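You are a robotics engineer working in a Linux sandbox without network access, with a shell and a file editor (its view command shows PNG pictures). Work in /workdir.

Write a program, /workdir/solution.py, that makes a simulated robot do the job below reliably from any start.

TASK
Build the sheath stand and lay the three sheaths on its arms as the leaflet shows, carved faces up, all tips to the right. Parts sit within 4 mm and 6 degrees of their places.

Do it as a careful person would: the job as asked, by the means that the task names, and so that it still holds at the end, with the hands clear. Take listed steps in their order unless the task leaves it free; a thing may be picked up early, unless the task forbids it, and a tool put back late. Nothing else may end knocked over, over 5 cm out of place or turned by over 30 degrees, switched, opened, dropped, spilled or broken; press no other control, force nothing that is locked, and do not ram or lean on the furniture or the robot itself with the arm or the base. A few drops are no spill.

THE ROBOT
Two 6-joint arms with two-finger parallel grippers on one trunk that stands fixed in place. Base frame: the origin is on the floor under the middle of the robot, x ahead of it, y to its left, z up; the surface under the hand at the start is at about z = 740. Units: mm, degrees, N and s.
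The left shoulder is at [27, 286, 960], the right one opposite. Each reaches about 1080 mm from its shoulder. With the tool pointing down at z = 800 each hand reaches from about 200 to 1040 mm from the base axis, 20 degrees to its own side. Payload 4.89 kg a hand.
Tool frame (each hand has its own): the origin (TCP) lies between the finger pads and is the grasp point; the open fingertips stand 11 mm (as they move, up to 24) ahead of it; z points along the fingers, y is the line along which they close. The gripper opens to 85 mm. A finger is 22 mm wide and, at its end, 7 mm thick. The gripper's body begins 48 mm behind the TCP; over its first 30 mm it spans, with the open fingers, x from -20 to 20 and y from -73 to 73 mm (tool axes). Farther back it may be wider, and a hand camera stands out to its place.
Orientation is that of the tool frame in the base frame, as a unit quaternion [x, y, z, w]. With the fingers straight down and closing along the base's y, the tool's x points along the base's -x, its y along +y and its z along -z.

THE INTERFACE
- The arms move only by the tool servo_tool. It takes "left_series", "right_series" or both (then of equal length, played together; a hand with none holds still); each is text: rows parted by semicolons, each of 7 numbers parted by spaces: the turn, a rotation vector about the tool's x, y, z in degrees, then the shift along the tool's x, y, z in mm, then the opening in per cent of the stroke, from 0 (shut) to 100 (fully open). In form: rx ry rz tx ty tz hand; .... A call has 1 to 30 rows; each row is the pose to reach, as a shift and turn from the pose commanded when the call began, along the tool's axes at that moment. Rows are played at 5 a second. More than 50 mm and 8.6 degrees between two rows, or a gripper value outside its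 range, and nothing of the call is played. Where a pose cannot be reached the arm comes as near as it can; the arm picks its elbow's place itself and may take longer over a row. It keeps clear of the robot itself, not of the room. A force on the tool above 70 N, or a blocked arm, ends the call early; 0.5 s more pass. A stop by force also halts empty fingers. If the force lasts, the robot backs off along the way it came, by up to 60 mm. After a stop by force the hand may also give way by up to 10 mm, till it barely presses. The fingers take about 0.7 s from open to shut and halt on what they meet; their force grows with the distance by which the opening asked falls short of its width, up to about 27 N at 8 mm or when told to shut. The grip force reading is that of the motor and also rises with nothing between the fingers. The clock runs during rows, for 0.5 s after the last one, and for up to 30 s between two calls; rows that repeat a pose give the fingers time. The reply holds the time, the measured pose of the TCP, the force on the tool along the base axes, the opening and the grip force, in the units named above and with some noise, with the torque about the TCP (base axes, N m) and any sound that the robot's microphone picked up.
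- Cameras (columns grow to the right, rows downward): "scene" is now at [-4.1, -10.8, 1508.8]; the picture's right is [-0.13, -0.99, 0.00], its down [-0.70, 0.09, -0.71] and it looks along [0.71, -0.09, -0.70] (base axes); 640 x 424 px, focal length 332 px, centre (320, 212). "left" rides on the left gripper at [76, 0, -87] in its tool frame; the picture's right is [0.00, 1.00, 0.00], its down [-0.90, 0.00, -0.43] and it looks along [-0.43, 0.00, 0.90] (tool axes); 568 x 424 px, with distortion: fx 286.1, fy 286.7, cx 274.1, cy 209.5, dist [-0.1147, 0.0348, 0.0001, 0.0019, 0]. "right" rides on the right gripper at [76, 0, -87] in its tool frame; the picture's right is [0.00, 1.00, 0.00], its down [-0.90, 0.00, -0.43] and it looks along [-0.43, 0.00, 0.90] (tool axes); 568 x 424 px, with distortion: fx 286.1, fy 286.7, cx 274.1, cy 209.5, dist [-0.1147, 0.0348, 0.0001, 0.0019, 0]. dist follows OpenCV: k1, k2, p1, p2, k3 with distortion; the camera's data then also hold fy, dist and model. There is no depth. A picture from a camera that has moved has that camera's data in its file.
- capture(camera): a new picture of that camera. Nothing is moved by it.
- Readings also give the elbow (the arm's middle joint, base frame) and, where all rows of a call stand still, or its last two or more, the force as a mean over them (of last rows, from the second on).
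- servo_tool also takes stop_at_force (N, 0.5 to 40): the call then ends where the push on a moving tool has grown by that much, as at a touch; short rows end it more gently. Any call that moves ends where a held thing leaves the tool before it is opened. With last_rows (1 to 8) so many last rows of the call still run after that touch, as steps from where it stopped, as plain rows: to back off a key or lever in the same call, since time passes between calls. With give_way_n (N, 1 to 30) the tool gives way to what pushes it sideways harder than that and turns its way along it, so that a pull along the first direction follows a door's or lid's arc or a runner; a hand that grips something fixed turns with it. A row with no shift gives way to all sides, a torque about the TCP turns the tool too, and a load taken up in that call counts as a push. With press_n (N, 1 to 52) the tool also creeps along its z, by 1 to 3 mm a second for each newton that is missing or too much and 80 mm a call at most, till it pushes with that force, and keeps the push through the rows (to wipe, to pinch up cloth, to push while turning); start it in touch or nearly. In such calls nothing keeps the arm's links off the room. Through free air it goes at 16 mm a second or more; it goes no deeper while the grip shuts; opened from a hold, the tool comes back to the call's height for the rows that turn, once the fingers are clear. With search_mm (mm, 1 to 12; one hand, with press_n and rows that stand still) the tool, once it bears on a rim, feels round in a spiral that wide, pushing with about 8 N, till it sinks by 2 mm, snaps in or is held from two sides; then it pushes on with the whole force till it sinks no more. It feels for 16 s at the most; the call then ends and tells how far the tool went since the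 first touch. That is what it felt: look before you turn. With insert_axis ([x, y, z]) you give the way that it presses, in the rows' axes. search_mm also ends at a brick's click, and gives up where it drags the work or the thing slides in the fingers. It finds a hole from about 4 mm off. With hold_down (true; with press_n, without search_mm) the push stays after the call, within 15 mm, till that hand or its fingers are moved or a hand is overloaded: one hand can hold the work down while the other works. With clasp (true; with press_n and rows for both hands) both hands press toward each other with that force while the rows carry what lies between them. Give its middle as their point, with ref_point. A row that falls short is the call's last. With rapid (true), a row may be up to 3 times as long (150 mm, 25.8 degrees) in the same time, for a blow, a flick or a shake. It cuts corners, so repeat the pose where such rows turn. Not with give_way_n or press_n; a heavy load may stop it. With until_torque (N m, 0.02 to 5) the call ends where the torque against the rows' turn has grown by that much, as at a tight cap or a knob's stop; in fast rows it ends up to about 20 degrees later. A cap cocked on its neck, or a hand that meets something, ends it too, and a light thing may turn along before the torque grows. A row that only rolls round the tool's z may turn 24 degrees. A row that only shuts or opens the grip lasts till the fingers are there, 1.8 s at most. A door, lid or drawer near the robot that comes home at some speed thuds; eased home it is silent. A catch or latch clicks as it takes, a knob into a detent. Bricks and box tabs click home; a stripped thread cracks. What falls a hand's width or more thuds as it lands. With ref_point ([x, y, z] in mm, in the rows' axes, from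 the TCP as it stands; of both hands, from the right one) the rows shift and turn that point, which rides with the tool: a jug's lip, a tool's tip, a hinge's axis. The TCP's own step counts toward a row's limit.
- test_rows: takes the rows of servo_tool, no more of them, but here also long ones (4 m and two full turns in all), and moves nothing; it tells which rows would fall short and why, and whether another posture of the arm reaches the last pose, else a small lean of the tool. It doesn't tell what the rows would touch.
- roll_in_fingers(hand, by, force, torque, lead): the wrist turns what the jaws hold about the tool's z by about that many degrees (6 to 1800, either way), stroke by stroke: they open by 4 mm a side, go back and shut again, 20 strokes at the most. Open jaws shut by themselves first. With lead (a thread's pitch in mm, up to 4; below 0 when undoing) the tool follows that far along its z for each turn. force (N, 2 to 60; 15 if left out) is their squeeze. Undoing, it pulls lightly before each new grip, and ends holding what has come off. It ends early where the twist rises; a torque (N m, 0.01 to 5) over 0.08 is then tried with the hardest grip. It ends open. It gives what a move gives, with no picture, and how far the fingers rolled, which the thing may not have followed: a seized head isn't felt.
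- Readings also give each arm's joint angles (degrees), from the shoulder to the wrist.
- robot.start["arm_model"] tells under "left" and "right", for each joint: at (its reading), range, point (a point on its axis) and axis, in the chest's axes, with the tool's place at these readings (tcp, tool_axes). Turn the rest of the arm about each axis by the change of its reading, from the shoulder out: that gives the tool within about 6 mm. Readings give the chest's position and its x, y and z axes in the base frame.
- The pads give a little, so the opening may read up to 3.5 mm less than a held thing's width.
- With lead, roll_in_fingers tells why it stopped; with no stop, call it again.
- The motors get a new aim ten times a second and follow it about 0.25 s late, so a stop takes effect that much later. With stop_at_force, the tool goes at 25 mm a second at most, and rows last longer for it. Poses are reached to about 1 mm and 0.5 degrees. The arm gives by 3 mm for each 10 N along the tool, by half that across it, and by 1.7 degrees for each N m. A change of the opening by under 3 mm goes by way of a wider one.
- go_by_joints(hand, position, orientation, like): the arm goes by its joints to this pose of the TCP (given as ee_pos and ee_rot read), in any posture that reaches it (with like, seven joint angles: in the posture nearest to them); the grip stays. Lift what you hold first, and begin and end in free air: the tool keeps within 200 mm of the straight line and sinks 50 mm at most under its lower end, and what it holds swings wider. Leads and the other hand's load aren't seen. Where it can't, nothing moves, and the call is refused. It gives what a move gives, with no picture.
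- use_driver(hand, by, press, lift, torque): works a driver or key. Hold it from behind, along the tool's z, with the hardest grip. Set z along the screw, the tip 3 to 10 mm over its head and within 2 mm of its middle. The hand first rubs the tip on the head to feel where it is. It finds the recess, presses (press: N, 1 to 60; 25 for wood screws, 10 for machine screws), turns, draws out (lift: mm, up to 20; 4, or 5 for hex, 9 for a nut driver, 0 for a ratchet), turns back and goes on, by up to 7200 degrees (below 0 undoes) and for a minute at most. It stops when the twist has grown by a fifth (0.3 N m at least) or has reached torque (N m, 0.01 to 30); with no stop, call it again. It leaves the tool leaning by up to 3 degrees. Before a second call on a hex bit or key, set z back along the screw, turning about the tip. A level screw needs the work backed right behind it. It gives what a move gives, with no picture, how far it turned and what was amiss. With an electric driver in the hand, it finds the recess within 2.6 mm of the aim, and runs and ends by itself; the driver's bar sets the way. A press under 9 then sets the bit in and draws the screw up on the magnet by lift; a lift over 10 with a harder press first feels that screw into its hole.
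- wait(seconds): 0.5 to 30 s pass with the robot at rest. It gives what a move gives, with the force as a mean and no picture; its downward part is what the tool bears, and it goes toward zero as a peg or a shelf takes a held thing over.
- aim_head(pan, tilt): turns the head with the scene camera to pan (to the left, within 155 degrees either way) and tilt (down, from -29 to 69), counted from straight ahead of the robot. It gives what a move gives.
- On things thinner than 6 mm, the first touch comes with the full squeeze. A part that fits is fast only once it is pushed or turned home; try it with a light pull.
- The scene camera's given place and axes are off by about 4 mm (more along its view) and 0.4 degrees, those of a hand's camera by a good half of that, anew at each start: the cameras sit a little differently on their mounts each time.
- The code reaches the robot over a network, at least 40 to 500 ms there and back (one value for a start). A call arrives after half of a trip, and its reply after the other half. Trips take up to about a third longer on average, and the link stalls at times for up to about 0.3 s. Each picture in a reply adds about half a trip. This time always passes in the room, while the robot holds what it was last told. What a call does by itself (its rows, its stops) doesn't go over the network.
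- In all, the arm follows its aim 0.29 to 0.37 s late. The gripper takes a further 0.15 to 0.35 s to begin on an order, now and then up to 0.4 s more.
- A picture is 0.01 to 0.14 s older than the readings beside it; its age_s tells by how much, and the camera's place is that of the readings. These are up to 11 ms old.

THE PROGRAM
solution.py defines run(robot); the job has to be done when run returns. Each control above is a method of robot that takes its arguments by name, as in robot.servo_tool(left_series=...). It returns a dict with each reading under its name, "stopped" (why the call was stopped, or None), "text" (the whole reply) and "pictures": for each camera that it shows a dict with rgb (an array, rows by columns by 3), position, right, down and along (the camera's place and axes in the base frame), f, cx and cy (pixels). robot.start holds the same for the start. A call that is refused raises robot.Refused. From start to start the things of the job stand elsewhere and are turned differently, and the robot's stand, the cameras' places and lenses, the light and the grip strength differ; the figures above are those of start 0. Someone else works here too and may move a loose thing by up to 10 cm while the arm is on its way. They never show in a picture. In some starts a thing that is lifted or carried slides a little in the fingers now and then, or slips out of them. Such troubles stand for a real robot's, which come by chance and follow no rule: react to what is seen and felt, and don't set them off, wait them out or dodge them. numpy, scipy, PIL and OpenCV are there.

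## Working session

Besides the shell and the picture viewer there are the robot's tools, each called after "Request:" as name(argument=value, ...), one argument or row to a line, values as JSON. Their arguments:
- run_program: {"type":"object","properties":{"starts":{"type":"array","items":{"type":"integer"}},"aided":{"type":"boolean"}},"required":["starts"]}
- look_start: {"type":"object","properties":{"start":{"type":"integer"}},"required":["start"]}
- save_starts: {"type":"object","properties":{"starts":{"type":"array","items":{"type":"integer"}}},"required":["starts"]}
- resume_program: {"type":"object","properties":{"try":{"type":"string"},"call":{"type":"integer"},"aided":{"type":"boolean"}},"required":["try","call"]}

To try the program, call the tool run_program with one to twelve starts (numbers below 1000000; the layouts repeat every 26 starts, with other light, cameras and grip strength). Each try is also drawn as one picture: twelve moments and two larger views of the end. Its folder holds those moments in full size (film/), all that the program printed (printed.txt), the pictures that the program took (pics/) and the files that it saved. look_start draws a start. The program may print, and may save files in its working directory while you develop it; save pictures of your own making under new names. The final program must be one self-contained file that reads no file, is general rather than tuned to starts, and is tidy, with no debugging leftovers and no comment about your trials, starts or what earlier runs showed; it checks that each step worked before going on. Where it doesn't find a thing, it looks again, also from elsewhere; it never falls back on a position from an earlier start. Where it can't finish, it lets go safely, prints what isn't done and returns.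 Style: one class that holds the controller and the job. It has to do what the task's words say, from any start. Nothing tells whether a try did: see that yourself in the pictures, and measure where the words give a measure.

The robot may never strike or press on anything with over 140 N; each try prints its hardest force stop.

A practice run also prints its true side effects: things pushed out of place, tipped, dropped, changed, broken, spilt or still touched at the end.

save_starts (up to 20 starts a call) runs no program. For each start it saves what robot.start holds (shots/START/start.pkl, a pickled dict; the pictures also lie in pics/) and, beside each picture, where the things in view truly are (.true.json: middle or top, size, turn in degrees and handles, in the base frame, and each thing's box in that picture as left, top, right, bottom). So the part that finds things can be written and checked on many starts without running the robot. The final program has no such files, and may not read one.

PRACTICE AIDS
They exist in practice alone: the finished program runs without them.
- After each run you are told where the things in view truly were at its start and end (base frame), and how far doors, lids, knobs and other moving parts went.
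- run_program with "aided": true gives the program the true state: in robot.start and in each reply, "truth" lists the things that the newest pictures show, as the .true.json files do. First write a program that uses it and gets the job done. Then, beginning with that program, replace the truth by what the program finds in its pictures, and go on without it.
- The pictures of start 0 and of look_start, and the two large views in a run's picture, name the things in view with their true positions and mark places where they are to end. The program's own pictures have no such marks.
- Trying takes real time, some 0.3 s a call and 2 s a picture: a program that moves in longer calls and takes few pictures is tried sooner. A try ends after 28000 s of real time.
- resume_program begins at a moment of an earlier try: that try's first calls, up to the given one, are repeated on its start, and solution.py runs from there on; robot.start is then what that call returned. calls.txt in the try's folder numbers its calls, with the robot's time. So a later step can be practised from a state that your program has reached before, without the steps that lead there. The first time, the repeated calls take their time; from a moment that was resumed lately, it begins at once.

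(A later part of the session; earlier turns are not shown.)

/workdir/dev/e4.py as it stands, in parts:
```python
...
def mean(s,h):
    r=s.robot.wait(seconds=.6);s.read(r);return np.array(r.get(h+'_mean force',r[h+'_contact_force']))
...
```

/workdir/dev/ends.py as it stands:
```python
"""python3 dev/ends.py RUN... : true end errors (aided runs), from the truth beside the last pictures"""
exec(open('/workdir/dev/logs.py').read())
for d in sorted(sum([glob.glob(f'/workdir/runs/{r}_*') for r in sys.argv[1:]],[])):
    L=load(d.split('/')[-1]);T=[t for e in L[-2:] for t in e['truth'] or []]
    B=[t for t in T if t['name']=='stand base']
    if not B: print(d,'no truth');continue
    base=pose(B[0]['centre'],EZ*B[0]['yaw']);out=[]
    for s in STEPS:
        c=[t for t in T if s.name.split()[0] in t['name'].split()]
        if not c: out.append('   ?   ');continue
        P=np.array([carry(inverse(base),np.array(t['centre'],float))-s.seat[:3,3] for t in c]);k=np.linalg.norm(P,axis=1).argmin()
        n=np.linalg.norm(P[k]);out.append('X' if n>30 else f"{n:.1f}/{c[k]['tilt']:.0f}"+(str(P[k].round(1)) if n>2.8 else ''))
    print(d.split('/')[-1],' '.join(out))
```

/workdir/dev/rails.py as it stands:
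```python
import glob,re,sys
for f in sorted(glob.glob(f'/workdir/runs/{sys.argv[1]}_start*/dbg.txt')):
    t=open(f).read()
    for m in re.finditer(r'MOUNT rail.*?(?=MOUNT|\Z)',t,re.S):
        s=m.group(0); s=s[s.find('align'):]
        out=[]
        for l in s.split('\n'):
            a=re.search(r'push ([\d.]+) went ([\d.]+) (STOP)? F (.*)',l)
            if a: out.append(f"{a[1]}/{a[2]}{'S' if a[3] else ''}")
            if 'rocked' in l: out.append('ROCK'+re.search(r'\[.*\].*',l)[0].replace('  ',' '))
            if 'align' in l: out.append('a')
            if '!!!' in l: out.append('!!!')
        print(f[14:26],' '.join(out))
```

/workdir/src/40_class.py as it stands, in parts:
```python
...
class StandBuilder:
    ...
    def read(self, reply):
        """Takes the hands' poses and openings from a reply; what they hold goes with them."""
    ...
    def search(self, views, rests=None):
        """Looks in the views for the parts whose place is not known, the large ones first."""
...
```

Request:
run_program(
  starts=[178,179,180,181,182,183,184,185,186,187,189,190],
  aided=true,
)

```text
start 178: the program ran to its end; ended at 1152 s after 543 calls; force stops 0; side effects: none; picture: runs/028_start178/film.png
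truly, at the start (base frame, mm): stand base middle [894.0, -1.0, 754.0], turned 155.0 degrees; stand upright middle [826.0, 201.0, 750.0], turned 83.0 degrees; brass finial middle [971.0, 155.0, 755.0], turned 169.0 degrees; stand arm middle [636.0, 170.0, 751.0], turned -131.0 degrees; stand arm middle [682.0, 54.0, 751.0], turned -96.0 degrees; stand arm middle [687.0, 20.0, 751.0], turned -87.0 degrees; stand upright middle [729.0, 323.0, 750.0], turned 86.0 degrees; brass finial middle [708.0, 108.0, 755.0], turned -178.0 degrees; stand arm middle [685.0, -21.0, 751.0], turned -94.0 degrees; stand arm middle [657.0, -73.0, 751.0], turned 80.0 degrees; stand arm middle [653.0, -186.0, 751.0], turned 131.0 degrees; stand rail middle [932.0, 418.0, 753.0], turned -128.0 degrees; dark finished sheath middle [942.0, -390.0, 750.0], turned -174.0 degrees; red finished sheath middle [863.0, -219.0, 750.0], turned 9.0 degrees; pale finished sheath middle [798.0, -304.0, 750.0], turned 178.0 degrees
truly, at the end (base frame, mm): stand base middle [894.0, -22.0, 754.0], turned -90.0 degrees; stand upright middle [923.0, 53.0, 861.0], turned -90.0 degrees; brass finial middle [910.0, -97.0, 977.0], turned -169.0 degrees; stand arm middle [874.0, 53.0, 818.0], turned -89.0 degrees; stand arm middle [870.0, -96.0, 818.0], turned -90.0 degrees; stand arm middle [872.0, -96.0, 873.0], turned -92.0 degrees; stand upright middle [922.0, -97.0, 861.0], turned -90.0 degrees; brass finial middle [911.0, 53.0, 978.0], turned 179.0 degrees; stand arm middle [874.0, 52.0, 873.0], turned -89.0 degrees; stand arm middle [874.0, 53.0, 928.0], turned -90.0 degrees; stand arm middle [871.0, -96.0, 928.0], turned -92.0 degrees; stand rail middle [936.0, -21.0, 950.0], turned 90.0 degrees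; dark finished sheath middle [868.0, -23.0, 828.0], turned -88.0 degrees; red finished sheath middle [869.0, -22.0, 884.0], turned -90.0 degrees; pale finished sheath middle [868.0, -22.0, 939.0], turned -90.0 degrees
Setback: the arm slipped out of the fingers
Setback: the arm slipped out of the fingers
Setback: no way to lay the arm down
The stand is built and the sheaths lie on it.

start 179: the program ran to its end; ended at 676 s after 368 calls; force stops 0; side effects: none; picture: runs/028_start179/film.png
truly, at the start (base frame, mm): stand base middle [833.0, 3.0, 754.0], turned -81.0 degrees; stand upright middle [722.0, 209.0, 750.0], turned 87.0 degrees; brass finial middle [961.0, -68.0, 755.0], turned -8.0 degrees; stand arm middle [644.0, 138.0, 751.0], turned -86.0 degrees; stand arm middle [677.0, 96.0, 751.0], turned -89.0 degrees; stand arm middle [662.0, 42.0, 751.0], turned -77.0 degrees; stand upright middle [733.0, 334.0, 750.0], turned 76.0 degrees; brass finial middle [912.0, 266.0, 755.0], turned 128.0 degrees; stand arm middle [660.0, -30.0, 751.0], turned -80.0 degrees; stand arm middle [680.0, -74.0, 751.0], turned -98.0 degrees; stand arm middle [670.0, -129.0, 751.0], turned -104.0 degrees; stand rail middle [818.0, 466.0, 753.0], turned -35.0 degrees; dark finished sheath middle [787.0, -452.0, 750.0], turned 4.0 degrees; red finished sheath middle [868.0, -226.0, 750.0], turned -168.0 degrees; pale finished sheath middle [846.0, -355.0, 750.0], turned 6.0 degrees
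truly, at the end (base frame, mm): stand base middle [833.0, 3.0, 754.0], turned -81.0 degrees; stand upright middle [849.0, 81.0, 861.0], turned -80.0 degrees; brass finial middle [861.0, -69.0, 978.0], turned 19.0 degrees; stand arm middle [801.0, 73.0, 873.0], turned -80.0 degrees; stand arm middle [825.0, -75.0, 818.0], turned -80.0 degrees; stand arm middle [801.0, 73.0, 818.0], turned -80.0 degrees; stand upright middle [873.0, -67.0, 861.0], turned -80.0 degrees; brass finial middle [837.0, 79.0, 978.0], turned 144.0 degrees; stand arm middle [825.0, -75.0, 928.0], turned -80.0 degrees; stand arm middle [801.0, 72.0, 928.0], turned -79.0 degrees; stand arm middle [825.0, -75.0, 873.0], turned -80.0 degrees; stand rail middle [875.0, 10.0, 950.0], turned 99.0 degrees; dark finished sheath middle [807.0, -2.0, 829.0], turned -81.0 degrees; red finished sheath middle [808.0, -2.0, 884.0], turned -81.0 degrees; pale finished sheath middle [807.0, -2.0, 939.0], turned -81.0 degrees
The stand is built and the sheaths lie on it.

start 180: the program ran to its end; ended at 675 s after 365 calls; force stops 0; side effects: none; picture: runs/028_start180/film.png
truly, at the start (base frame, mm): stand base middle [842.0, 79.0, 754.0], turned -83.0 degrees; stand upright middle [717.0, 326.0, 750.0], turned 94.0 degrees; brass finial middle [959.0, 208.0, 755.0], turned 58.0 degrees; stand arm middle [669.0, 242.0, 751.0], turned -42.0 degrees; stand arm middle [676.0, 153.0, 751.0], turned -95.0 degrees; stand arm middle [680.0, 122.0, 751.0], turned -88.0 degrees; stand upright middle [745.0, 405.0, 750.0], turned 82.0 degrees; brass finial middle [880.0, 269.0, 755.0], turned -65.0 degrees; stand arm middle [657.0, 73.0, 751.0], turned -97.0 degrees; stand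 arm middle [666.0, 17.0, 751.0], turned -98.0 degrees; stand arm middle [654.0, -27.0, 751.0], turned -88.0 degrees; stand rail middle [890.0, 550.0, 753.0], turned 7.0 degrees; dark finished sheath middle [741.0, -390.0, 750.0], turned 143.0 degrees; red finished sheath middle [746.0, -121.0, 750.0], turned -177.0 degrees; pale finished sheath middle [893.0, -233.0, 750.0], turned 173.0 degrees
truly, at the end (base frame, mm): stand base middle [842.0, 79.0, 754.0], turned -83.0 degrees; stand upright middle [861.0, 157.0, 861.0], turned -82.0 degrees; brass finial middle [868.0, 6.0, 978.0], turned 67.0 degrees; stand arm middle [813.0, 150.0, 818.0], turned -82.0 degrees; stand arm middle [813.0, 150.0, 928.0], turned -81.0 degrees; stand arm middle [832.0, 1.0, 928.0], turned -82.0 degrees; stand upright middle [880.0, 8.0, 861.0], turned -82.0 degrees; brass finial middle [849.0, 156.0, 978.0], turned -51.0 degrees; stand arm middle [832.0, 1.0, 873.0], turned -82.0 degrees; stand arm middle [813.0, 150.0, 873.0], turned -82.0 degrees; stand arm middle [832.0, 2.0, 818.0], turned -83.0 degrees; stand rail middle [884.0, 85.0, 950.0], turned -83.0 degrees; dark finished sheath middle [817.0, 74.0, 829.0], turned -82.0 degrees; red finished sheath middle [817.0, 75.0, 884.0], turned -83.0 degrees; pale finished sheath middle [816.0, 76.0, 939.0], turned -83.0 degrees
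The stand is built and the sheaths lie on it.

start 181: the program ran to its end; ended at 793 s after 391 calls; force stops 0; side effects: none; picture: runs/028_start181/film.png
truly, at the start (base frame, mm): stand base middle [891.0, 63.0, 754.0], turned -90.0 degrees; stand upright middle [837.0, 253.0, 750.0], turned 95.0 degrees; brass finial middle [1009.0, 50.0, 755.0], turned 105.0 degrees; stand arm middle [713.0, 172.0, 751.0], turned 110.0 degrees; stand arm middle [704.0, 121.0, 751.0], turned -94.0 degrees; stand arm middle [697.0, 68.0, 751.0], turned -93.0 degrees; stand upright middle [816.0, 358.0, 750.0], turned 85.0 degrees; brass finial middle [1001.0, 182.0, 755.0], turned 54.0 degrees; stand arm middle [741.0, 21.0, 751.0], turned -110.0 degrees; stand arm middle [701.0, -40.0, 751.0], turned -102.0 degrees; stand arm middle [690.0, -82.0, 751.0], turned 88.0 degrees; stand rail middle [1056.0, 412.0, 753.0], turned -20.0 degrees; dark finished sheath middle [871.0, -435.0, 750.0], turned -77.0 degrees; red finished sheath middle [883.0, -108.0, 750.0], turned -177.0 degrees; pale finished sheath middle [797.0, -212.0, 750.0], turned 174.0 degrees
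truly, at the end (base frame, mm): stand base middle [891.0, 63.0, 754.0], turned -89.0 degrees; stand upright middle [918.0, 138.0, 861.0], turned -89.0 degrees; brass finial middle [906.0, 138.0, 978.0], turned -79.0 degrees; stand arm middle [870.0, 137.0, 928.0], turned -89.0 degrees; stand arm middle [871.0, -12.0, 873.0], turned -90.0 degrees; stand arm middle [872.0, -12.0, 818.0], turned -90.0 degrees; stand upright middle [920.0, -12.0, 861.0], turned -90.0 degrees; brass finial middle [908.0, -12.0, 978.0], turned 79.0 degrees; stand arm middle [870.0, 137.0, 873.0], turned -89.0 degrees; stand arm middle [870.0, 137.0, 818.0], turned -89.0 degrees; stand arm middle [871.0, -12.0, 928.0], turned -89.0 degrees; stand rail middle [933.0, 63.0, 950.0], turned -89.0 degrees; dark finished sheath middle [866.0, 62.0, 829.0], turned -89.0 degrees; red finished sheath middle [865.0, 62.0, 884.0], turned -89.0 degrees; pale finished sheath middle [865.0, 62.0, 939.0], turned -90.0 degrees
The stand is built and the sheaths lie on it.

start 182: the program ran to its end; ended at 946 s after 452 calls; force stops 0; side effects: none; picture: runs/028_start182/film.png
truly, at the start (base frame, mm): stand base middle [908.0, -77.0, 754.0], turned -174.0 degrees; stand upright middle [742.0, 125.0, 750.0], turned 98.0 degrees; brass finial middle [935.0, 63.0, 755.0], turned -99.0 degrees; stand arm middle [641.0, 38.0, 751.0], turned 104.0 degrees; stand arm middle [669.0, -41.0, 751.0], turned -102.0 degrees; stand arm middle [697.0, -104.0, 751.0], turned -92.0 degrees; stand upright middle [759.0, 205.0, 750.0], turned 79.0 degrees; brass finial middle [809.0, 48.0, 755.0], turned -145.0 degrees; stand arm middle [608.0, -156.0, 751.0], turned -1.0 degrees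; stand arm middle [701.0, -175.0, 751.0], turned -115.0 degrees; stand arm middle [825.0, -208.0, 751.0], turned 94.0 degrees; stand rail middle [878.0, 278.0, 753.0], turned -179.0 degrees; dark finished sheath middle [869.0, -586.0, 750.0], turned -124.0 degrees; red finished sheath middle [791.0, -324.0, 750.0], turned 173.0 degrees; pale finished sheath middle [780.0, -400.0, 750.0], turned -180.0 degrees
truly, at the end (base frame, mm): stand base middle [906.0, -119.0, 754.0], turned -91.0 degrees; stand upright middle [935.0, -44.0, 861.0], turned -90.0 degrees; brass finial middle [921.0, -194.0, 977.0], turned -106.0 degrees; stand arm middle [884.0, -194.0, 928.0], turned -90.0 degrees; stand arm middle [886.0, -44.0, 873.0], turned -90.0 degrees; stand arm middle [884.0, -194.0, 873.0], turned -90.0 degrees; stand upright middle [933.0, -194.0, 861.0], turned -90.0 degrees; brass finial middle [922.0, -44.0, 978.0], turned -143.0 degrees; stand arm middle [886.0, -44.0, 818.0], turned -90.0 degrees; stand arm middle [882.0, -194.0, 818.0], turned -90.0 degrees; stand arm middle [886.0, -44.0, 928.0], turned -90.0 degrees; stand rail middle [948.0, -119.0, 950.0], turned 89.0 degrees; dark finished sheath middle [880.0, -120.0, 829.0], turned -90.0 degrees; red finished sheath middle [881.0, -120.0, 884.0], turned -90.0 degrees; pale finished sheath middle [880.0, -119.0, 939.0], turned -91.0 degrees
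Setback: the fingers did not close on the red sheath
The stand is built and the sheaths lie on it.

start 183: the program ran to its end; ended at 1129 s after 537 calls; force stops 0; side effects: none; picture: runs/028_start183/film.png
truly, at the start (base frame, mm): stand base middle [988.0, -81.0, 754.0], turned -71.0 degrees; stand upright middle [824.0, 121.0, 750.0], turned 103.0 degrees; brass finial middle [961.0, 274.0, 755.0], turned 60.0 degrees; stand arm middle [789.0, 17.0, 751.0], turned 145.0 degrees; stand arm middle [795.0, -56.0, 751.0], turned -96.0 degrees; stand arm middle [707.0, -64.0, 751.0], turned 6.0 degrees; stand upright middle [845.0, 205.0, 750.0], turned 82.0 degrees; brass finial middle [1093.0, 303.0, 755.0], turned -48.0 degrees; stand arm middle [794.0, -205.0, 751.0], turned -77.0 degrees; stand arm middle [789.0, -130.0, 751.0], turned -151.0 degrees; stand arm middle [749.0, -257.0, 751.0], turned -99.0 degrees; stand rail middle [859.0, 356.0, 753.0], turned -59.0 degrees; dark finished sheath middle [949.0, -505.0, 750.0], turned -170.0 degrees; red finished sheath middle [845.0, -325.0, 750.0], turned -174.0 degrees; pale finished sheath middle [861.0, -406.0, 750.0], turned 176.0 degrees
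truly, at the end (base frame, mm): stand base middle [926.0, -100.0, 754.0], turned -78.0 degrees; stand upright middle [939.0, -21.0, 861.0], turned -79.0 degrees; brass finial middle [927.0, -24.0, 978.0], turned 59.0 degrees; stand arm middle [917.0, -179.0, 928.0], turned -78.0 degrees; stand arm middle [891.0, -30.0, 928.0], turned -79.0 degrees; stand arm middle [890.0, -31.0, 873.0], turned -78.0 degrees; stand upright middle [968.0, -168.0, 861.0], turned -79.0 degrees; brass finial middle [956.0, -170.0, 978.0], turned -20.0 degrees; stand arm middle [891.0, -31.0, 818.0], turned -79.0 degrees; stand arm middle [921.0, -177.0, 873.0], turned -79.0 degrees; stand arm middle [921.0, -177.0, 818.0], turned -79.0 degrees; stand rail middle [967.0, -91.0, 950.0], turned -79.0 degrees; dark finished sheath middle [901.0, -105.0, 829.0], turned -78.0 degrees; red finished sheath middle [901.0, -105.0, 884.0], turned -79.0 degrees; pale finished sheath middle [901.0, -106.0, 939.0], turned -79.0 degrees
Setback: the finial had to be laid down for another grip
The stand is built and the sheaths lie on it.

start 184: the program ran to its end; ended at 790 s after 429 calls; force stops 0; side effects: none; picture: runs/028_start184/film.png
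truly, at the start (base frame, mm): stand base middle [896.0, -27.0, 754.0], turned -93.0 degrees; stand upright middle [739.0, 219.0, 750.0], turned 97.0 degrees; brass finial middle [1004.0, 246.0, 755.0], turned 167.0 degrees; stand arm middle [646.0, 144.0, 751.0], turned -73.0 degrees; stand arm middle [760.0, 131.0, 751.0], turned -100.0 degrees; stand arm middle [759.0, 74.0, 751.0], turned -105.0 degrees; stand upright middle [755.0, 344.0, 750.0], turned 100.0 degrees; brass finial middle [940.0, 220.0, 755.0], turned 13.0 degrees; stand arm middle [712.0, 9.0, 751.0], turned -69.0 degrees; stand arm middle [745.0, -85.0, 751.0], turned -79.0 degrees; stand arm middle [720.0, -156.0, 751.0], turned 63.0 degrees; stand rail middle [720.0, 494.0, 753.0], turned -37.0 degrees; dark finished sheath middle [951.0, -389.0, 750.0], turned -3.0 degrees; red finished sheath middle [761.0, -226.0, 750.0], turned -176.0 degrees; pale finished sheath middle [855.0, -316.0, 750.0], turned 180.0 degrees
truly, at the end (base frame, mm): stand base middle [897.0, -27.0, 754.0], turned -93.0 degrees; stand upright middle [929.0, 47.0, 861.0], turned -94.0 degrees; brass finial middle [908.0, -103.0, 978.0], turned 151.0 degrees; stand arm middle [881.0, 50.0, 818.0], turned -94.0 degrees; stand arm middle [879.0, 50.0, 928.0], turned -94.0 degrees; stand arm middle [881.0, 49.0, 873.0], turned -93.0 degrees; stand upright middle [920.0, -103.0, 861.0], turned -94.0 degrees; brass finial middle [917.0, 47.0, 977.0], turned 4.0 degrees; stand arm middle [872.0, -100.0, 873.0], turned -94.0 degrees; stand arm middle [872.0, -100.0, 818.0], turned -94.0 degrees; stand arm middle [872.0, -100.0, 928.0], turned -93.0 degrees; stand rail middle [939.0, -29.0, 950.0], turned 87.0 degrees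; dark finished sheath middle [872.0, -25.0, 829.0], turned -93.0 degrees; red finished sheath middle [872.0, -25.0, 884.0], turned -93.0 degrees; pale finished sheath middle [872.0, -26.0, 939.0], turned -93.0 degrees
Setback: the rail slipped out of the fingers
The stand is built and the sheaths lie on it.

start 185: the program ran to its end; ended at 943 s after 503 calls; force stops 0; side effects: none; picture: runs/028_start185/film.png
truly, at the start (base frame, mm): stand base middle [948.0, 76.0, 754.0], turned -99.0 degrees; stand upright middle [798.0, 278.0, 750.0], turned 97.0 degrees; brass finial middle [949.0, 280.0, 755.0], turned 29.0 degrees; stand arm middle [788.0, 176.0, 751.0], turned 30.0 degrees; stand arm middle [646.0, 112.0, 751.0], turned 173.0 degrees; stand arm middle [756.0, 102.0, 751.0], turned -87.0 degrees; stand upright middle [764.0, 363.0, 750.0], turned 80.0 degrees; brass finial middle [819.0, 50.0, 755.0], turned 14.0 degrees; stand arm middle [676.0, 9.0, 751.0], turned -157.0 degrees; stand arm middle [860.0, -98.0, 751.0], turned -98.0 degrees; stand arm middle [758.0, -71.0, 751.0], turned 80.0 degrees; stand rail middle [801.0, 508.0, 753.0], turned 164.0 degrees; dark finished sheath middle [816.0, -432.0, 750.0], turned -78.0 degrees; red finished sheath middle [862.0, -166.0, 750.0], turned 178.0 degrees; pale finished sheath middle [795.0, -242.0, 750.0], turned 180.0 degrees
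truly, at the end (base frame, mm): stand base middle [920.0, 60.0, 754.0], turned -81.0 degrees; stand upright middle [935.0, 138.0, 861.0], turned -81.0 degrees; brass finial middle [924.0, 137.0, 978.0], turned 51.0 degrees; stand arm middle [912.0, -17.0, 928.0], turned -80.0 degrees; stand arm middle [886.0, 131.0, 818.0], turned -81.0 degrees; stand arm middle [887.0, 131.0, 873.0], turned -81.0 degrees; stand upright middle [960.0, -9.0, 861.0], turned -81.0 degrees; brass finial middle [949.0, -11.0, 978.0], turned 28.0 degrees; stand arm middle [912.0, -17.0, 818.0], turned -81.0 degrees; stand arm middle [912.0, -17.0, 873.0], turned -80.0 degrees; stand arm middle [887.0, 131.0, 928.0], turned -81.0 degrees; stand rail middle [962.0, 67.0, 950.0], turned 100.0 degrees; dark finished sheath middle [895.0, 56.0, 829.0], turned -80.0 degrees; red finished sheath middle [896.0, 56.0, 884.0], turned -79.0 degrees; pale finished sheath middle [894.0, 57.0, 939.0], turned -81.0 degrees
Setback: the upright is not seen where it should be
Setback: the upright is not seen where it should be
Setback: the arm had to be laid down for another grip
The stand is built and the sheaths lie on it.

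start 186: the program ran to its end; ended at 777 s after 428 calls; force stops 0; side effects: none; picture: runs/028_start186/film.png
truly, at the start (base frame, mm): stand base middle [905.0, -100.0, 754.0], turned -90.0 degrees; stand upright middle [793.0, 119.0, 750.0], turned 92.0 degrees; brass finial middle [1032.0, 182.0, 755.0], turned -61.0 degrees; stand arm middle [712.0, 35.0, 751.0], turned 120.0 degrees; stand arm middle [706.0, -30.0, 751.0], turned -109.0 degrees; stand arm middle [795.0, -91.0, 751.0], turned 5.0 degrees; stand upright middle [810.0, 209.0, 750.0], turned 81.0 degrees; brass finial middle [1012.0, -93.0, 755.0], turned 66.0 degrees; stand arm middle [702.0, -90.0, 751.0], turned 101.0 degrees; stand arm middle [741.0, -177.0, 751.0], turned -66.0 degrees; stand arm middle [764.0, -245.0, 751.0], turned -120.0 degrees; stand rail middle [757.0, 320.0, 753.0], turned -178.0 degrees; dark finished sheath middle [943.0, -572.0, 750.0], turned -150.0 degrees; red finished sheath middle [813.0, -335.0, 750.0], turned 179.0 degrees; pale finished sheath middle [930.0, -410.0, 750.0], turned 178.0 degrees
truly, at the end (base frame, mm): stand base middle [905.0, -100.0, 754.0], turned -90.0 degrees; stand upright middle [933.0, -25.0, 861.0], turned -90.0 degrees; brass finial middle [921.0, -25.0, 978.0], turned -59.0 degrees; stand arm middle [883.0, -25.0, 928.0], turned -90.0 degrees; stand arm middle [884.0, -25.0, 873.0], turned -90.0 degrees; stand arm middle [885.0, -176.0, 873.0], turned -90.0 degrees; stand upright middle [933.0, -175.0, 861.0], turned -90.0 degrees; brass finial middle [921.0, -176.0, 977.0], turned -46.0 degrees; stand arm middle [885.0, -175.0, 928.0], turned -90.0 degrees; stand arm middle [882.0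, -176.0, 818.0], turned -90.0 degrees; stand arm middle [884.0, -26.0, 818.0], turned -88.0 degrees; stand rail middle [947.0, -100.0, 950.0], turned 90.0 degrees; dark finished sheath middle [879.0, -101.0, 828.0], turned -89.0 degrees; red finished sheath middle [879.0, -99.0, 884.0], turned -90.0 degrees; pale finished sheath middle [880.0, -100.0, 939.0], turned -89.0 degrees
The stand is built and the sheaths lie on it.

start 187: the program ran to its end; ended at 887 s after 491 calls; force stops 0; side effects: none; picture: runs/028_start187/film.png
truly, at the start (base frame, mm): stand base middle [865.0, 119.0, 754.0], turned -104.0 degrees; stand upright middle [806.0, 311.0, 750.0], turned 94.0 degrees; brass finial middle [1004.0, 466.0, 755.0], turned 78.0 degrees; stand arm middle [657.0, 220.0, 751.0], turned -87.0 degrees; stand arm middle [707.0, 155.0, 751.0], turned -89.0 degrees; stand arm middle [668.0, 128.0, 751.0], turned -91.0 degrees; stand upright middle [734.0, 391.0, 750.0], turned 81.0 degrees; brass finial middle [999.0, 359.0, 755.0], turned -11.0 degrees; stand arm middle [689.0, 74.0, 751.0], turned -86.0 degrees; stand arm middle [649.0, 38.0, 751.0], turned -89.0 degrees; stand arm middle [704.0, -27.0, 751.0], turned -124.0 degrees; stand rail middle [733.0, 504.0, 753.0], turned 31.0 degrees; dark finished sheath middle [786.0, -345.0, 750.0], turned -155.0 degrees; red finished sheath middle [740.0, -111.0, 750.0], turned 177.0 degrees; pale finished sheath middle [733.0, -206.0, 750.0], turned -171.0 degrees
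truly, at the end (base frame, mm): stand base middle [865.0, 119.0, 754.0], turned -104.0 degrees; stand upright middle [911.0, 185.0, 861.0], turned -104.0 degrees; brass finial middle [862.0, 43.0, 978.0], turned 112.0 degrees; stand arm middle [826.0, 52.0, 818.0], turned -104.0 degrees; stand arm middle [827.0, 53.0, 928.0], turned -107.0 degrees; stand arm middle [864.0, 197.0, 928.0], turned -104.0 degrees; stand upright middle [874.0, 39.0, 861.0], turned -105.0 degrees; brass finial middle [899.0, 188.0, 978.0], turned -24.0 degrees; stand arm middle [827.0, 52.0, 873.0], turned -105.0 degrees; stand arm middle [863.0, 197.0, 873.0], turned -105.0 degrees; stand arm middle [863.0, 197.0, 818.0], turned -104.0 degrees; stand rail middle [906.0, 109.0, 950.0], turned 76.0 degrees; dark finished sheath middle [839.0, 125.0, 829.0], turned -104.0 degrees; red finished sheath middle [840.0, 125.0, 884.0], turned -104.0 degrees; pale finished sheath middle [841.0, 125.0, 939.0], turned -104.0 degrees
Setback: the finial slipped out of the fingers
Setback: the finial slipped out of the fingers
The stand is built and the sheaths lie on it.

start 189: the program ran to its end; ended at 931 s after 550 calls; force stops 0; side effects: none; picture: runs/028_start189/film.png
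truly, at the start (base frame, mm): stand base middle [893.0, 19.0, 754.0], turned 171.0 degrees; stand upright middle [711.0, 330.0, 750.0], turned 97.0 degrees; brass finial middle [1009.0, 402.0, 755.0], turned -162.0 degrees; stand arm middle [775.0, 177.0, 751.0], turned 3.0 degrees; stand arm middle [661.0, 183.0, 751.0], turned -92.0 degrees; stand arm middle [740.0, 246.0, 751.0], turned -93.0 degrees; stand upright middle [790.0, 411.0, 750.0], turned 84.0 degrees; brass finial middle [874.0, 314.0, 755.0], turned 10.0 degrees; stand arm middle [664.0, 109.0, 751.0], turned -131.0 degrees; stand arm middle [693.0, 31.0, 751.0], turned -93.0 degrees; stand arm middle [663.0, -60.0, 751.0], turned 144.0 degrees; stand rail middle [778.0, 572.0, 753.0], turned -137.0 degrees; dark finished sheath middle [762.0, -322.0, 750.0], turned -24.0 degrees; red finished sheath middle [874.0, -124.0, 750.0], turned -179.0 degrees; pale finished sheath middle [810.0, -202.0, 750.0], turned -180.0 degrees
truly, at the end (base frame, mm): stand base middle [875.0, 59.0, 754.0], turned -90.0 degrees; stand upright middle [903.0, 134.0, 861.0], turned -89.0 degrees; brass finial middle [891.0, 134.0, 978.0], turned -175.0 degrees; stand arm middle [854.0, -16.0, 928.0], turned -90.0 degrees; stand arm middle [855.0, -16.0, 873.0], turned -89.0 degrees; stand arm middle [854.0, 133.0, 818.0], turned -89.0 degrees; stand upright middle [903.0, -16.0, 861.0], turned -90.0 degrees; brass finial middle [891.0, -16.0, 978.0], turned -71.0 degrees; stand arm middle [854.0, -16.0, 818.0], turned -90.0 degrees; stand arm middle [854.0, 133.0, 873.0], turned -88.0 degrees; stand arm middle [854.0, 133.0, 928.0], turned -89.0 degrees; stand rail middle [917.0, 59.0, 950.0], turned 90.0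 degrees; dark finished sheath middle [848.0, 58.0, 829.0], turned -90.0 degrees; red finished sheath middle [849.0, 59.0, 884.0], turned -90.0 degrees; pale finished sheath middle [849.0, 60.0, 939.0], turned -90.0 degrees
Setback: the arm had to be laid down for another grip
Setback: the arm does not go in
The stand is built and the sheaths lie on it.

start 190: the program ran to its end; ended at 923 s after 443 calls; force stops 0; side effects: none; picture: runs/028_start190/film.png
truly, at the start (base frame, mm): stand base middle [897.0, 120.0, 754.0], turned -2.0 degrees; stand upright middle [748.0, 268.0, 750.0], turned 102.0 degrees; brass finial middle [1048.0, 325.0, 755.0], turned -82.0 degrees; stand arm middle [665.0, 189.0, 751.0], turned -86.0 degrees; stand arm middle [651.0, 109.0, 751.0], turned -83.0 degrees; stand arm middle [701.0, 78.0, 751.0], turned -92.0 degrees; stand upright middle [741.0, 389.0, 750.0], turned 84.0 degrees; brass finial middle [979.0, 254.0, 755.0], turned -101.0 degrees; stand arm middle [653.0, 21.0, 751.0], turned -79.0 degrees; stand arm middle [787.0, -45.0, 751.0], turned -103.0 degrees; stand arm middle [681.0, -49.0, 751.0], turned -116.0 degrees; stand rail middle [709.0, 491.0, 753.0], turned -11.0 degrees; dark finished sheath middle [865.0, -430.0, 750.0], turned -120.0 degrees; red finished sheath middle [762.0, -113.0, 750.0], turned -1.0 degrees; pale finished sheath middle [875.0, -213.0, 750.0], turned 168.0 degrees
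truly, at the end (base frame, mm): stand base middle [859.0, 80.0, 754.0], turned -90.0 degrees; stand upright middle [887.0, 155.0, 861.0], turned -90.0 degrees; brass finial middle [875.0, 6.0, 978.0], turned -83.0 degrees; stand arm middle [838.0, 6.0, 873.0], turned -91.0 degrees; stand arm middle [839.0, 155.0, 873.0], turned -89.0 degrees; stand arm middle [838.0, 6.0, 818.0], turned -90.0 degrees; stand upright middle [888.0, 5.0, 861.0], turned -90.0 degrees; brass finial middle [875.0, 156.0, 978.0], turned -102.0 degrees; stand arm middle [838.0, 155.0, 928.0], turned -89.0 degrees; stand arm middle [839.0, 6.0, 928.0], turned -91.0 degrees; stand arm middle [838.0, 155.0, 818.0], turned -89.0 degrees; stand rail middle [901.0, 80.0, 950.0], turned -90.0 degrees; dark finished sheath middle [834.0, 81.0, 829.0], turned -90.0 degrees; red finished sheath middle [834.0, 82.0, 884.0], turned -90.0 degrees; pale finished sheath middle [832.0, 80.0, 939.0], turned -91.0 degrees
The stand is built and the sheaths lie on it.
```

```bash
cd /workdir; export OPENBLAS_NUM_THREADS=1; python3 dev/ends.py 028; python3 dev/rails.py 028 | cut -c1-200; grep -n "!!!" runs/028_start18[59]/dbg.txt runs/028_start178/dbg.txt | cut -c1-230; grep -c "align" runs/028*/dbg.txt | tr '\n' ' '
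```

```text
028_start178 1.0/0 0.0/0 1.0/0 2.1/2 3.3/3[-1.  -2.7 -1.6] 2.3/2 2.0/2 2.1/2 2.5/2 1.0/0 0.7/0 1.0/2 1.3/2 0.8/2
028_start179 0.5/0 0.7/0 0.7/0 1.9/2 2.1/2 1.9/2 2.1/2 2.5/2 2.1/2 0.7/0 0.7/0 1.3/2 1.4/2 1.3/2
028_start180 0.4/0 1.1/0 0.9/0 2.2/2 2.6/2 2.2/2 2.7/2 2.2/2 2.7/2 0.7/0 1.1/0 2.2/2 1.4/2 0.8/2
028_start181 0.6/0 0.6/0 0.8/0 2.3/2 1.9/2 2.3/2 1.6/2 2.3/2 1.6/2 0.5/0 0.5/0 1.4/2 1.0/2 1.0/2
028_start182 0.6/0 0.6/0 0.8/0 1.6/2 2.2/2 1.6/2 1.8/2 1.6/2 1.8/2 1.4/0 0.8/0 1.7/2 1.9/2 0.9/2
028_start183 1.2/0 1.1/0 0.4/0 2.1/2 1.8/2 1.7/2 1.8/2 2.4/2 4.3/3[ 0.4 -3.9 -1.6] 1.2/0 1.3/0 1.0/2 1.0/2 1.1/2
028_start184 0.6/0 1.1/0 0.4/0 2.3/2 1.8/2 2.1/2 1.8/2 2.0/2 1.8/2 0.7/0 1.1/0 1.4/2 1.4/2 1.3/2
028_start185 1.0/0 0.9/0 0.7/0 2.0/2 2.1/2 1.6/2 2.1/2 1.6/2 2.1/2 0.5/0 1.6/0 1.1/2 1.9/2 1.4/2
028_start186 0.0/0 0.0/0 0.3/0 1.9/2 2.5/2 1.6/2 2.3/2 1.7/2 2.1/2 0.3/0 1.2/0 1.0/2 1.3/2 1.3/2
028_start187 0.7/0 0.5/0 0.4/0 1.7/2 1.7/2 1.7/2 1.9/2 2.2/2 2.4/2 0.5/0 0.8/0 1.1/2 0.9/2 1.5/2
028_start189 0.0/0 0.0/0 0.3/0 1.9/2 1.6/2 1.9/2 2.1/2 1.9/2 1.6/2 0.3/0 0.3/0 1.6/2 0.8/2 1.3/2
028_start190 0.0/0 1.0/0 0.3/0 1.6/2 1.9/2 2.1/2 1.9/2 1.6/2 2.3/2 1.0/0 1.0/0 1.6/2 2.4/2 1.3/2
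028_start178 a 30.1/3.6S a 29.6/16.4S 5.5/5.3S ROCK[ 0.46 -0.35 5.61] 5 None 6.1/5.4 a
028_start179 a 29.3/15.3S 5.5/4.5S ROCK[ 0.55 -0.09 6.84] 5 None 7.4/6.7 a
028_start180 a 29.7/2.5S a 29.3/15.4S 5.5/4.1S ROCK[-0.11 -0.18 6.86] 5 None 7.5/6.6 a
028_start181 a 29.7/8.9S a a 30.7/22.1S a 14.0/0.2S 5.5/4.2 ROCK[-0.44 -0.51 5.66] 15 None 6.4/5.3 a
028_start182 a 29.0/15.3S 5.5/4.7 ROCK[ 0.02 -1.41 5.5 ] 5 None 6.3/5.4 a
028_start183 a 29.6/6.0S a 25.8/12.1S 5.5/2.4S ROCK[ 0.1  1.07 13.83] 5 STOP a 18.8/4.8S 5.5/1.1S ROCK[ 0.29 1.02 15.95] 10 STOP a 20.5/19.7 a
028_start184 
028_start184 a 29.8/16.7S 5.5/6.4 ROCK[-0.58 -0.64 7.09] 5 None 7.6/7.6 a
028_start185 a
028_start185 a 21.0/20.3
028_start185 a 29.9/16.9S 5.5/4.6 ROCK[-0.59 0.22 9.48] 5 None 11.0/2.8S a 13.2/0.5S 5.5/5.5 ROCK[-0.42 -0.61 6.26] 15 None 6.9/6.0 a
028_start186 a 29.2/16.0S 5.5/4.9 ROCK[-0.52 -1.14 7.24] 5 None 7.9/7.4 a
028_start187 a 29.6/16.1S 5.5/4.9 ROCK[ 0.2 -0.18 6.67] 5 None 7.5/6.6 a
028_start189 a 29.5/15.9S 5.5/4.0S ROCK[ 0.03 -0.47 6.96] 5 None 7.6/6.7 a
028_start190 a 30.0/16.8S 5.5/3.8S ROCK[ 0.36 -0.73 6.4 ] 5 None 7.3/6.0 a
runs/028_start185/dbg.txt:61:!!! [234s c121 v37 cpu38] the upright is not seen where it should be ['advance', 'mount', 'mount', 'bring', 'align', 'align'] 0.25/0.4
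runs/028_start185/dbg.txt:64:!!! [246s c127 v39 cpu40] the upright is not seen where it should be ['advance', 'mount', 'mount', 'bring', 'align', 'align'] 
runs/028_start185/dbg.txt:190:!!! [601s c320 v100 cpu84] the arm had to be laid down for another grip ['advance', 'mount', 'mount'] 0.61/1.0 0.63/1.0
runs/028_start189/dbg.txt:147:!!! [429s c241 v76 cpu57] the arm had to be laid down for another grip ['advance', 'mount', 'mount'] 0.89/0.3 0.77/1.0
runs/028_start189/dbg.txt:184:!!! [524s c308 v93 cpu65] the arm does not go in ['advance', 'mount', 'mount', 'bring', 'insert'] 0.57/0.8 0.73/0.8
runs/028_start178/dbg.txt:122:!!! [438s c216 v64 cpu65] the arm slipped out of the fingers ['advance', 'mount', 'mount', 'bring', 'travel', 'follow', 'servo'] 0.61/1.0 0.58/1.0 0.75/0.4 0.59/0.5
runs/028_start178/dbg.txt:178:!!! [640s c304 v91 cpu106] the arm slipped out of the fingers ['advance', 'mount', 'mount', 'put_aside', 'set_down', 'set_down', 'travel', 'follow', 'servo'] 0.55/1.0
runs/028_start178/dbg.txt:190:!!! [703s c325 v96 cpu126] no way to lay the arm down ['advance', 'mount', 'mount', 'put_aside', 'set_down', 'set_down'] 0.79/0.4 0.65/1.0
runs/028_start178/dbg.txt:36 runs/028_start179/dbg.txt:28 runs/028_start180/dbg.txt:29 runs/028_start181/dbg.txt:33 runs/028_start182/dbg.txt:34 runs/028_start183/dbg.txt:44 runs/028_start184/dbg.txt:34 runs/028_start185/dbg.txt:39 runs/028_start186/dbg.txt:34 runs/028_start187/dbg.txt:35 runs/028_start189/dbg.txt:44 runs/028_start190/dbg.txt:34 
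```

```bash
cd /workdir; n=$(grep -n "MOUNT arm" runs/028_start183/dbg.txt | tail -1 | cut -d: -f1); sed -n "$n,+22p" runs/028_start183/dbg.txt | cut -c1-170; tail -32 runs/028_start183/dbg.txt | grep -A1 " arm" | tail -4 | cut -c1-150; echo; tail -32 runs/028_start178/dbg.txt | grep -A1 " arm" | head -4 | cut -c1-150; echo; sed -n 34,82p runs/028_start185/dbg.txt | cut -c1-190
```

```text
MOUNT arm [ 75.  -21.3 175.6] [634s c318 v99 cpu56]
  close right arm [646s c321 v100 cpu56] grip [ 0.   -3.82 16.09] [ 0.    0.17 -0.98] [-1.  0.  0.] 0.69/0.4 0.77/1.0
        truth-mine [-0.3  -0.75 -0.5 ] tilt 0
     width 10.0 want 10 F [-0.2, -0.6, 0.4]
     hold True 0.59 moved [0.01 0.56 0.7 ] [ 0.59 -0.01 -0.06]
   align [668s c330 v102 cpu58] 0.60/0.8 0.69/0.5 part [ -0.15 -35.47   0.63] [ 0.65 -0.14  0.01]
        truth-mine [ 0.14 -0.35 -1.21] tilt 1
     push 25.4 went 8.6 STOP F [-1.0, 0.3, -0.2]
     hold True 0.64 moved [-0.03 -0.35  0.12] [-1.03  0.   -0.01]
   align [681s c338 v104 cpu58] 0.66/0.7 0.74/0.4 part [ -0.85 -25.89  -1.22] [-1.42  0.14 -1.04]
        truth-mine [ 0.76  0.75 -0.41] tilt 1
     push 25.8 went 12.2 STOP F [0.3, 0.3, -0.3]
     hold True 0.60 moved [-0.02  0.43 -0.66] [ 0.54 -0.    0.  ]
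   align [694s c346 v106 cpu60] 0.61/0.7 0.75/0.4 part [  0.05 -23.87   0.16] [ 0.24 -0.27 -0.37]
        truth-mine [ 0.63 -0.16 -0.75] tilt 1
     push 25.2 went 23.5 STOP F [-0.9, 0.3, 0.5]
     hold True 0.70 moved [0.02 0.41 0.43] [ 1.23 -0.    0.05]
   align [705s c352 v108 cpu60] 0.71/0.5 0.65/0.4 part [ 0.26 -4.2   0.23] [ 2.53 -0.27  0.96]
        truth-mine [0.14 0.22 0.31] tilt 1
     push 6.0 went 4.9 STOP F [-0.8, 0.7, 0.0]
     hold True 0.69 moved [-0.05 -0.28  0.05] [-0.57 -0.   -0.04]
   align [708s c355 v110 cpu60] 0.70/0.5 0.45/0.4 part [ 0.84 -1.46  1.96] [ 1.66 -0.15  1.29]
        truth-mine [-0.36  0.27 -0.7 ] tilt 1
      arm True [-0.49  1.33  0.49] [ 3.16  1.06 -0.35]
        truth-mine [ 0.03  1.14 -0.87] tilt 2 true off seat [-0.75  1.62 -1.6 ] dyaw -1.0
      arm True [-1.3 -1.2 -1.8] [2.08 0.26 0.68]
        truth-mine [-0.97 -1.37  1.  ] tilt 3 true off seat [ 0.4  -3.93 -1.6 ] dyaw 0.0

      arm True [0.63 1.11 0.39] [2.44 0.25 0.53]
        truth-mine [ 0.41  0.75 -1.02] tilt 2 true off seat [ 0.   1.3 -1.6] dyaw 1.0
      arm True [ 0.01 -2.16 -0.23] [ 2.47  0.47 -0.62]
        truth-mine [ 0.34 -0.12 -0.41] tilt 3 true off seat [-1.  -2.7 -1.6] dyaw 0.0

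     hold True 0.74 moved [0.02 0.37 0.38] [0.17 0.05 0.19]
   align [165s c76 v24 cpu34] 0.73/0.6 0.91/0.4 part [-0.73 -1.2  23.85] [ 0.23 -0.01  0.26]
        truth-mine [-1.84 -1.08  1.19] tilt 1
     push 23.2 went 3.7 STOP F [0.6, 0.2, 1.2]
     hold True 0.73 moved [-0.08 -0.74  0.09] [-0.19 -0.05  0.03]
   align [175s c84 v26 cpu35] 0.75/0.6 0.91/0.4 part [-1.09  0.04 23.14] [ 0.13 -0.13  0.35]
        truth-mine [-0.91 -0.57  0.9 ] tilt 0
     push 24.6 went 5.0 STOP F [0.6, -0.3, 0.8]
     hold True 0.73 moved [-0.08  0.06  0.06] [-0.05  0.01  0.01]
   align [184s c92 v28 cpu35] 0.75/0.6 0.91/0.4 part [-1.08 -0.43 23.14] [ 0.07 -0.14  0.36]
        truth-mine [-1.4  -0.51  0.89] tilt 0
     push 23.2 went 5.1 STOP F [0.6, 0.9, -1.3]
     hold True 0.75 moved [ 0.04  0.56 -0.29] [ 0.24 -0.02 -0.  ]
   align [193s c100 v30 cpu35] 0.82/0.6 0.90/0.4 part [ 0.32 -0.35 23.64] [ 0.64 -0.18 -0.06]
        truth-mine [ 0.45 -0.83  0.4 ] tilt 1
     push 23.4 went 22.3  F [-0.8, -0.5, -1.6]
     hold True 0.83 moved [-0.05 -0.4   0.04] [-0.55  0.04 -0.07]
   align [202s c106 v32 cpu36] 0.86/0.5 0.90/0.4 part [0.61 0.59 0.45] [-0.3   0.06 -0.24]
        truth-mine [ 0.62 -0.66  0.58] tilt 0
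   inspect [206s c110 v34 cpu36] 0.83/0.8
      upright True [ 0.67  0.26 -0.06] [-0.05  0.12 -0.02]
        truth-mine [ 0.86 -0.43  0.09] tilt 0 true off seat [-0.59  0.71  0.  ] dyaw 1.0
MOUNT rail [  0.   42.1 195.7] [206s c110 v34 cpu36]
  close left rail [216s c113 v35 cpu36] grip [15.13  0.   12.7 ] [-0.77  0.   -0.64] [ 0. -1.  0.] 0.82/0.6 0.77/1.0 0.77/1.0
        truth-mine [-0.5  -1.85 -0.  ] tilt 0
     width 12.2 want 12 F [0.4, -0.2, -0.2]
     hold True 0.81 moved [ 0.86  0.04 -0.7 ] [-0.01 -0.21  0.06]
!!! [234s c121 v37 cpu38] the upright is not seen where it should be ['advance', 'mount', 'mount', 'bring', 'align', 'align'] 0.25/0.4
MOUNT rail [  0.   42.1 195.7] [240s c123 v37 cpu38]
     hold True 0.80 moved [ 0.27  0.03 -0.27] [-0.02 -0.02  0.03]
!!! [246s c127 v39 cpu40] the upright is not seen where it should be ['advance', 'mount', 'mount', 'bring', 'align', 'align'] 
SET DOWN rail [252s c129 v39 cpu41]
     hold True 0.51 moved [-8.07  0.02 -7.73] [0.   0.1  0.01]
     push 21.0 went 20.3  F [-0.2, -0.4, 0.2]
   down at [744.29 302.8  753.  ] [  -0.      0.   -179.87] 0.81/0.5 0.79/1.0 0.75/0.5 0.73/1.0 0.56/0.6 0.74/0.8
        truth-mine [-0.29 -1.8  -0.  ] tilt 0
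   inspect [286s c148 v47 cpu46] 0.74/0.9
      upright True [-0.03  0.26 -0.01] [-0.06 -0.12  0.15]
        truth-mine [ 0.01 -1.67 -0.  ] tilt 0 true off seat [ 0.31 -0.98  0.  ] dyaw 1.0
      upright True [-0.02  0.48 -0.03] [-0.09 -0.17  0.32]
        truth-mine [ 0.22 -0.76  0.06] tilt 0 true off seat [-0.59  0.71  0.  ] dyaw 1.0
MOUNT rail [  0.   42.1 195.7] [286s c148 v47 cpu46]
  close left rail [294s c151 v48 cpu46] grip [15.14  0.   12.7 ] [-0.77  0.   -0.64] [ 0. -1.  0.] 0.89/0.5 0.81/1.0 0.75/0.5 0.74/1.0 0.54/0.6 0.74/1.0
        truth-mine [-0.45 -1.96  0.  ] tilt 0
     width 12.1 want 12 F [-0.7, 0.3, -0.7]
     hold True 0.73 moved [ 0.7   0.01 -0.81] [-0.01 -0.16 -0.06]
   align [314s c160 v50 cpu48] 0.74/0.8 0.77/0.9 0.75/0.8 part [ 0.1   3.43 38.31] [  -0.53   -0.44 -179.95]
        truth-mine [0.45 0.11 0.94] tilt 0
     push 29.9 went 16.9 STOP F [0.0, 0.0, 1.1]
```

```bash
cd /workdir; cat > t.py <<'E'
import glob,re,numpy as np
num=lambda s:np.array(s.split(),float)
rows=[]
for f in sorted(glob.glob('runs/02[4578]_start*/dbg.txt')):
    L=open(f).read().split('\n');last=None
    ins=[i for i,l in enumerate(L) if l.startswith('   inspect')]
    for i,l in enumerate(L):
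        m=re.match(r'\s+(arm|finial) (True|False) \[(.*?)\]',l)
        if m and 'truth-mine' in L[i+1]:
            t=re.search(r'true off seat \[(.*?)\]',L[i+1])
            if t: rows.append((f[5:17],m[1],i>ins[-1],num(m[3]),num(t[1]),m[2]))
for final in (False,True):
    A=[r for r in rows if r[1]=='arm' and r[2]==final]
    my=np.array([r[3][1] for r in A]);ty=np.array([r[4][1] for r in A])
    print('final' if final else 'at once',len(A),'err mean/std',(my-ty).mean().round(2),(my-ty).std().round(2),'true y pct',np.percentile(ty,[1,5,25,50,75,95]).round(1))
    for r in sorted(A,key=lambda r:min(r[3][1],r[4][1]))[:14]: print('  ',r[0],'mine',r[3],'true',r[4],r[5])
E
python3 t.py
```

```text
at once 247 err mean/std 0.17 0.65 true y pct [-2.1 -0.7  0.3  1.   1.3  2. ]
   028_start183 mine [ 0.16 -2.21 -1.04] true [ 0.4  -3.93 -1.6 ] True
   028_start178 mine [-0.38 -1.55  0.5 ] true [-0.57 -2.4  -1.6 ] True
   027_start188 mine [-0.1  -0.57 -0.68] true [ 0.8  -2.17 -1.6 ] True
   027_start154 mine [-0.15 -1.13 -1.26] true [ 1.62 -1.93 -1.6 ] True
   028_start186 mine [-0.08 -0.71 -0.77] true [ 1.  -1.7 -1.6] True
   025_start160 mine [-0.1   0.09 -1.84] true [-0.1  -1.65 -1.6 ] True
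   028_start182 mine [ 0.02 -0.75 -0.73] true [ 1.41 -1.37 -1.6 ] True
   028_start185 mine [-0.43 -0.5  -0.8 ] true [ 0.54 -1.33 -1.6 ] True
   024_start132 mine [-0.16 -0.13 -0.86] true [ 0.26 -0.79 -1.6 ] True
   024_start130 mine [ 0.46  0.33 -1.16] true [ 0.  -0.7 -1.6] True
   024_start130 mine [-0.38  0.84 -1.05] true [-1.  -0.7 -0.6] True
   025_start155 mine [ 0.26  0.67 -0.74] true [ 2.  -0.7 -1.6] True
   028_start178 mine [-1.85 -0.48  0.72] true [-1.  -0.7 -1.6] True
   028_start184 mine [-0.49 -0.29 -2.03] true [ 0.05 -0.65 -1.6 ] True
final 234 err mean/std 0.13 0.62 true y pct [-1.8 -0.7  0.3  0.8  1.3  1.6]
   028_start183 mine [-1.3 -1.2 -1.8] true [ 0.4  -3.93 -1.6 ] True
   028_start178 mine [ 0.01 -2.16 -0.23] true [-1.  -2.7 -1.6] True
   027_start154 mine [ 0.59 -0.93 -0.09] true [ 0.63 -1.81 -1.6 ] True
   028_start178 mine [-1.05  0.21 -1.52] true [-1.  -1.7 -1.6] True
   028_start186 mine [-0.26 -1.24 -0.98] true [ 1.  -1.7 -1.6] True
   028_start182 mine [ 0.72 -1.35 -0.16] true [ 0.41 -1.39 -1.6 ] True
   028_start185 mine [-0.09 -0.34 -0.51] true [-0.44 -1.17 -1.6 ] True
   027_start188 mine [-0.19 -1.16  0.03] true [ 0.16 -0.03 -1.6 ] True
   024_start132 mine [ 0.6  -0.98 -0.63] true [-0.74 -0.84 -1.6 ] True
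   028_start184 mine [ 0.04 -0.58 -1.13] true [-0.95 -0.71 -1.6 ] True
   024_start130 mine [ 1.    0.77 -1.37] true [-1.  -0.7 -1.6] True
   024_start130 mine [ 0.78  0.02 -0.84] true [-1.  -0.7 -1.6] True
   024_start130 mine [ 0.7   0.96 -0.55] true [-1.  -0.7 -1.6] True
   028_start178 mine [-0.08 -0.11 -0.18] true [-1.  -0.7 -1.6] True
```

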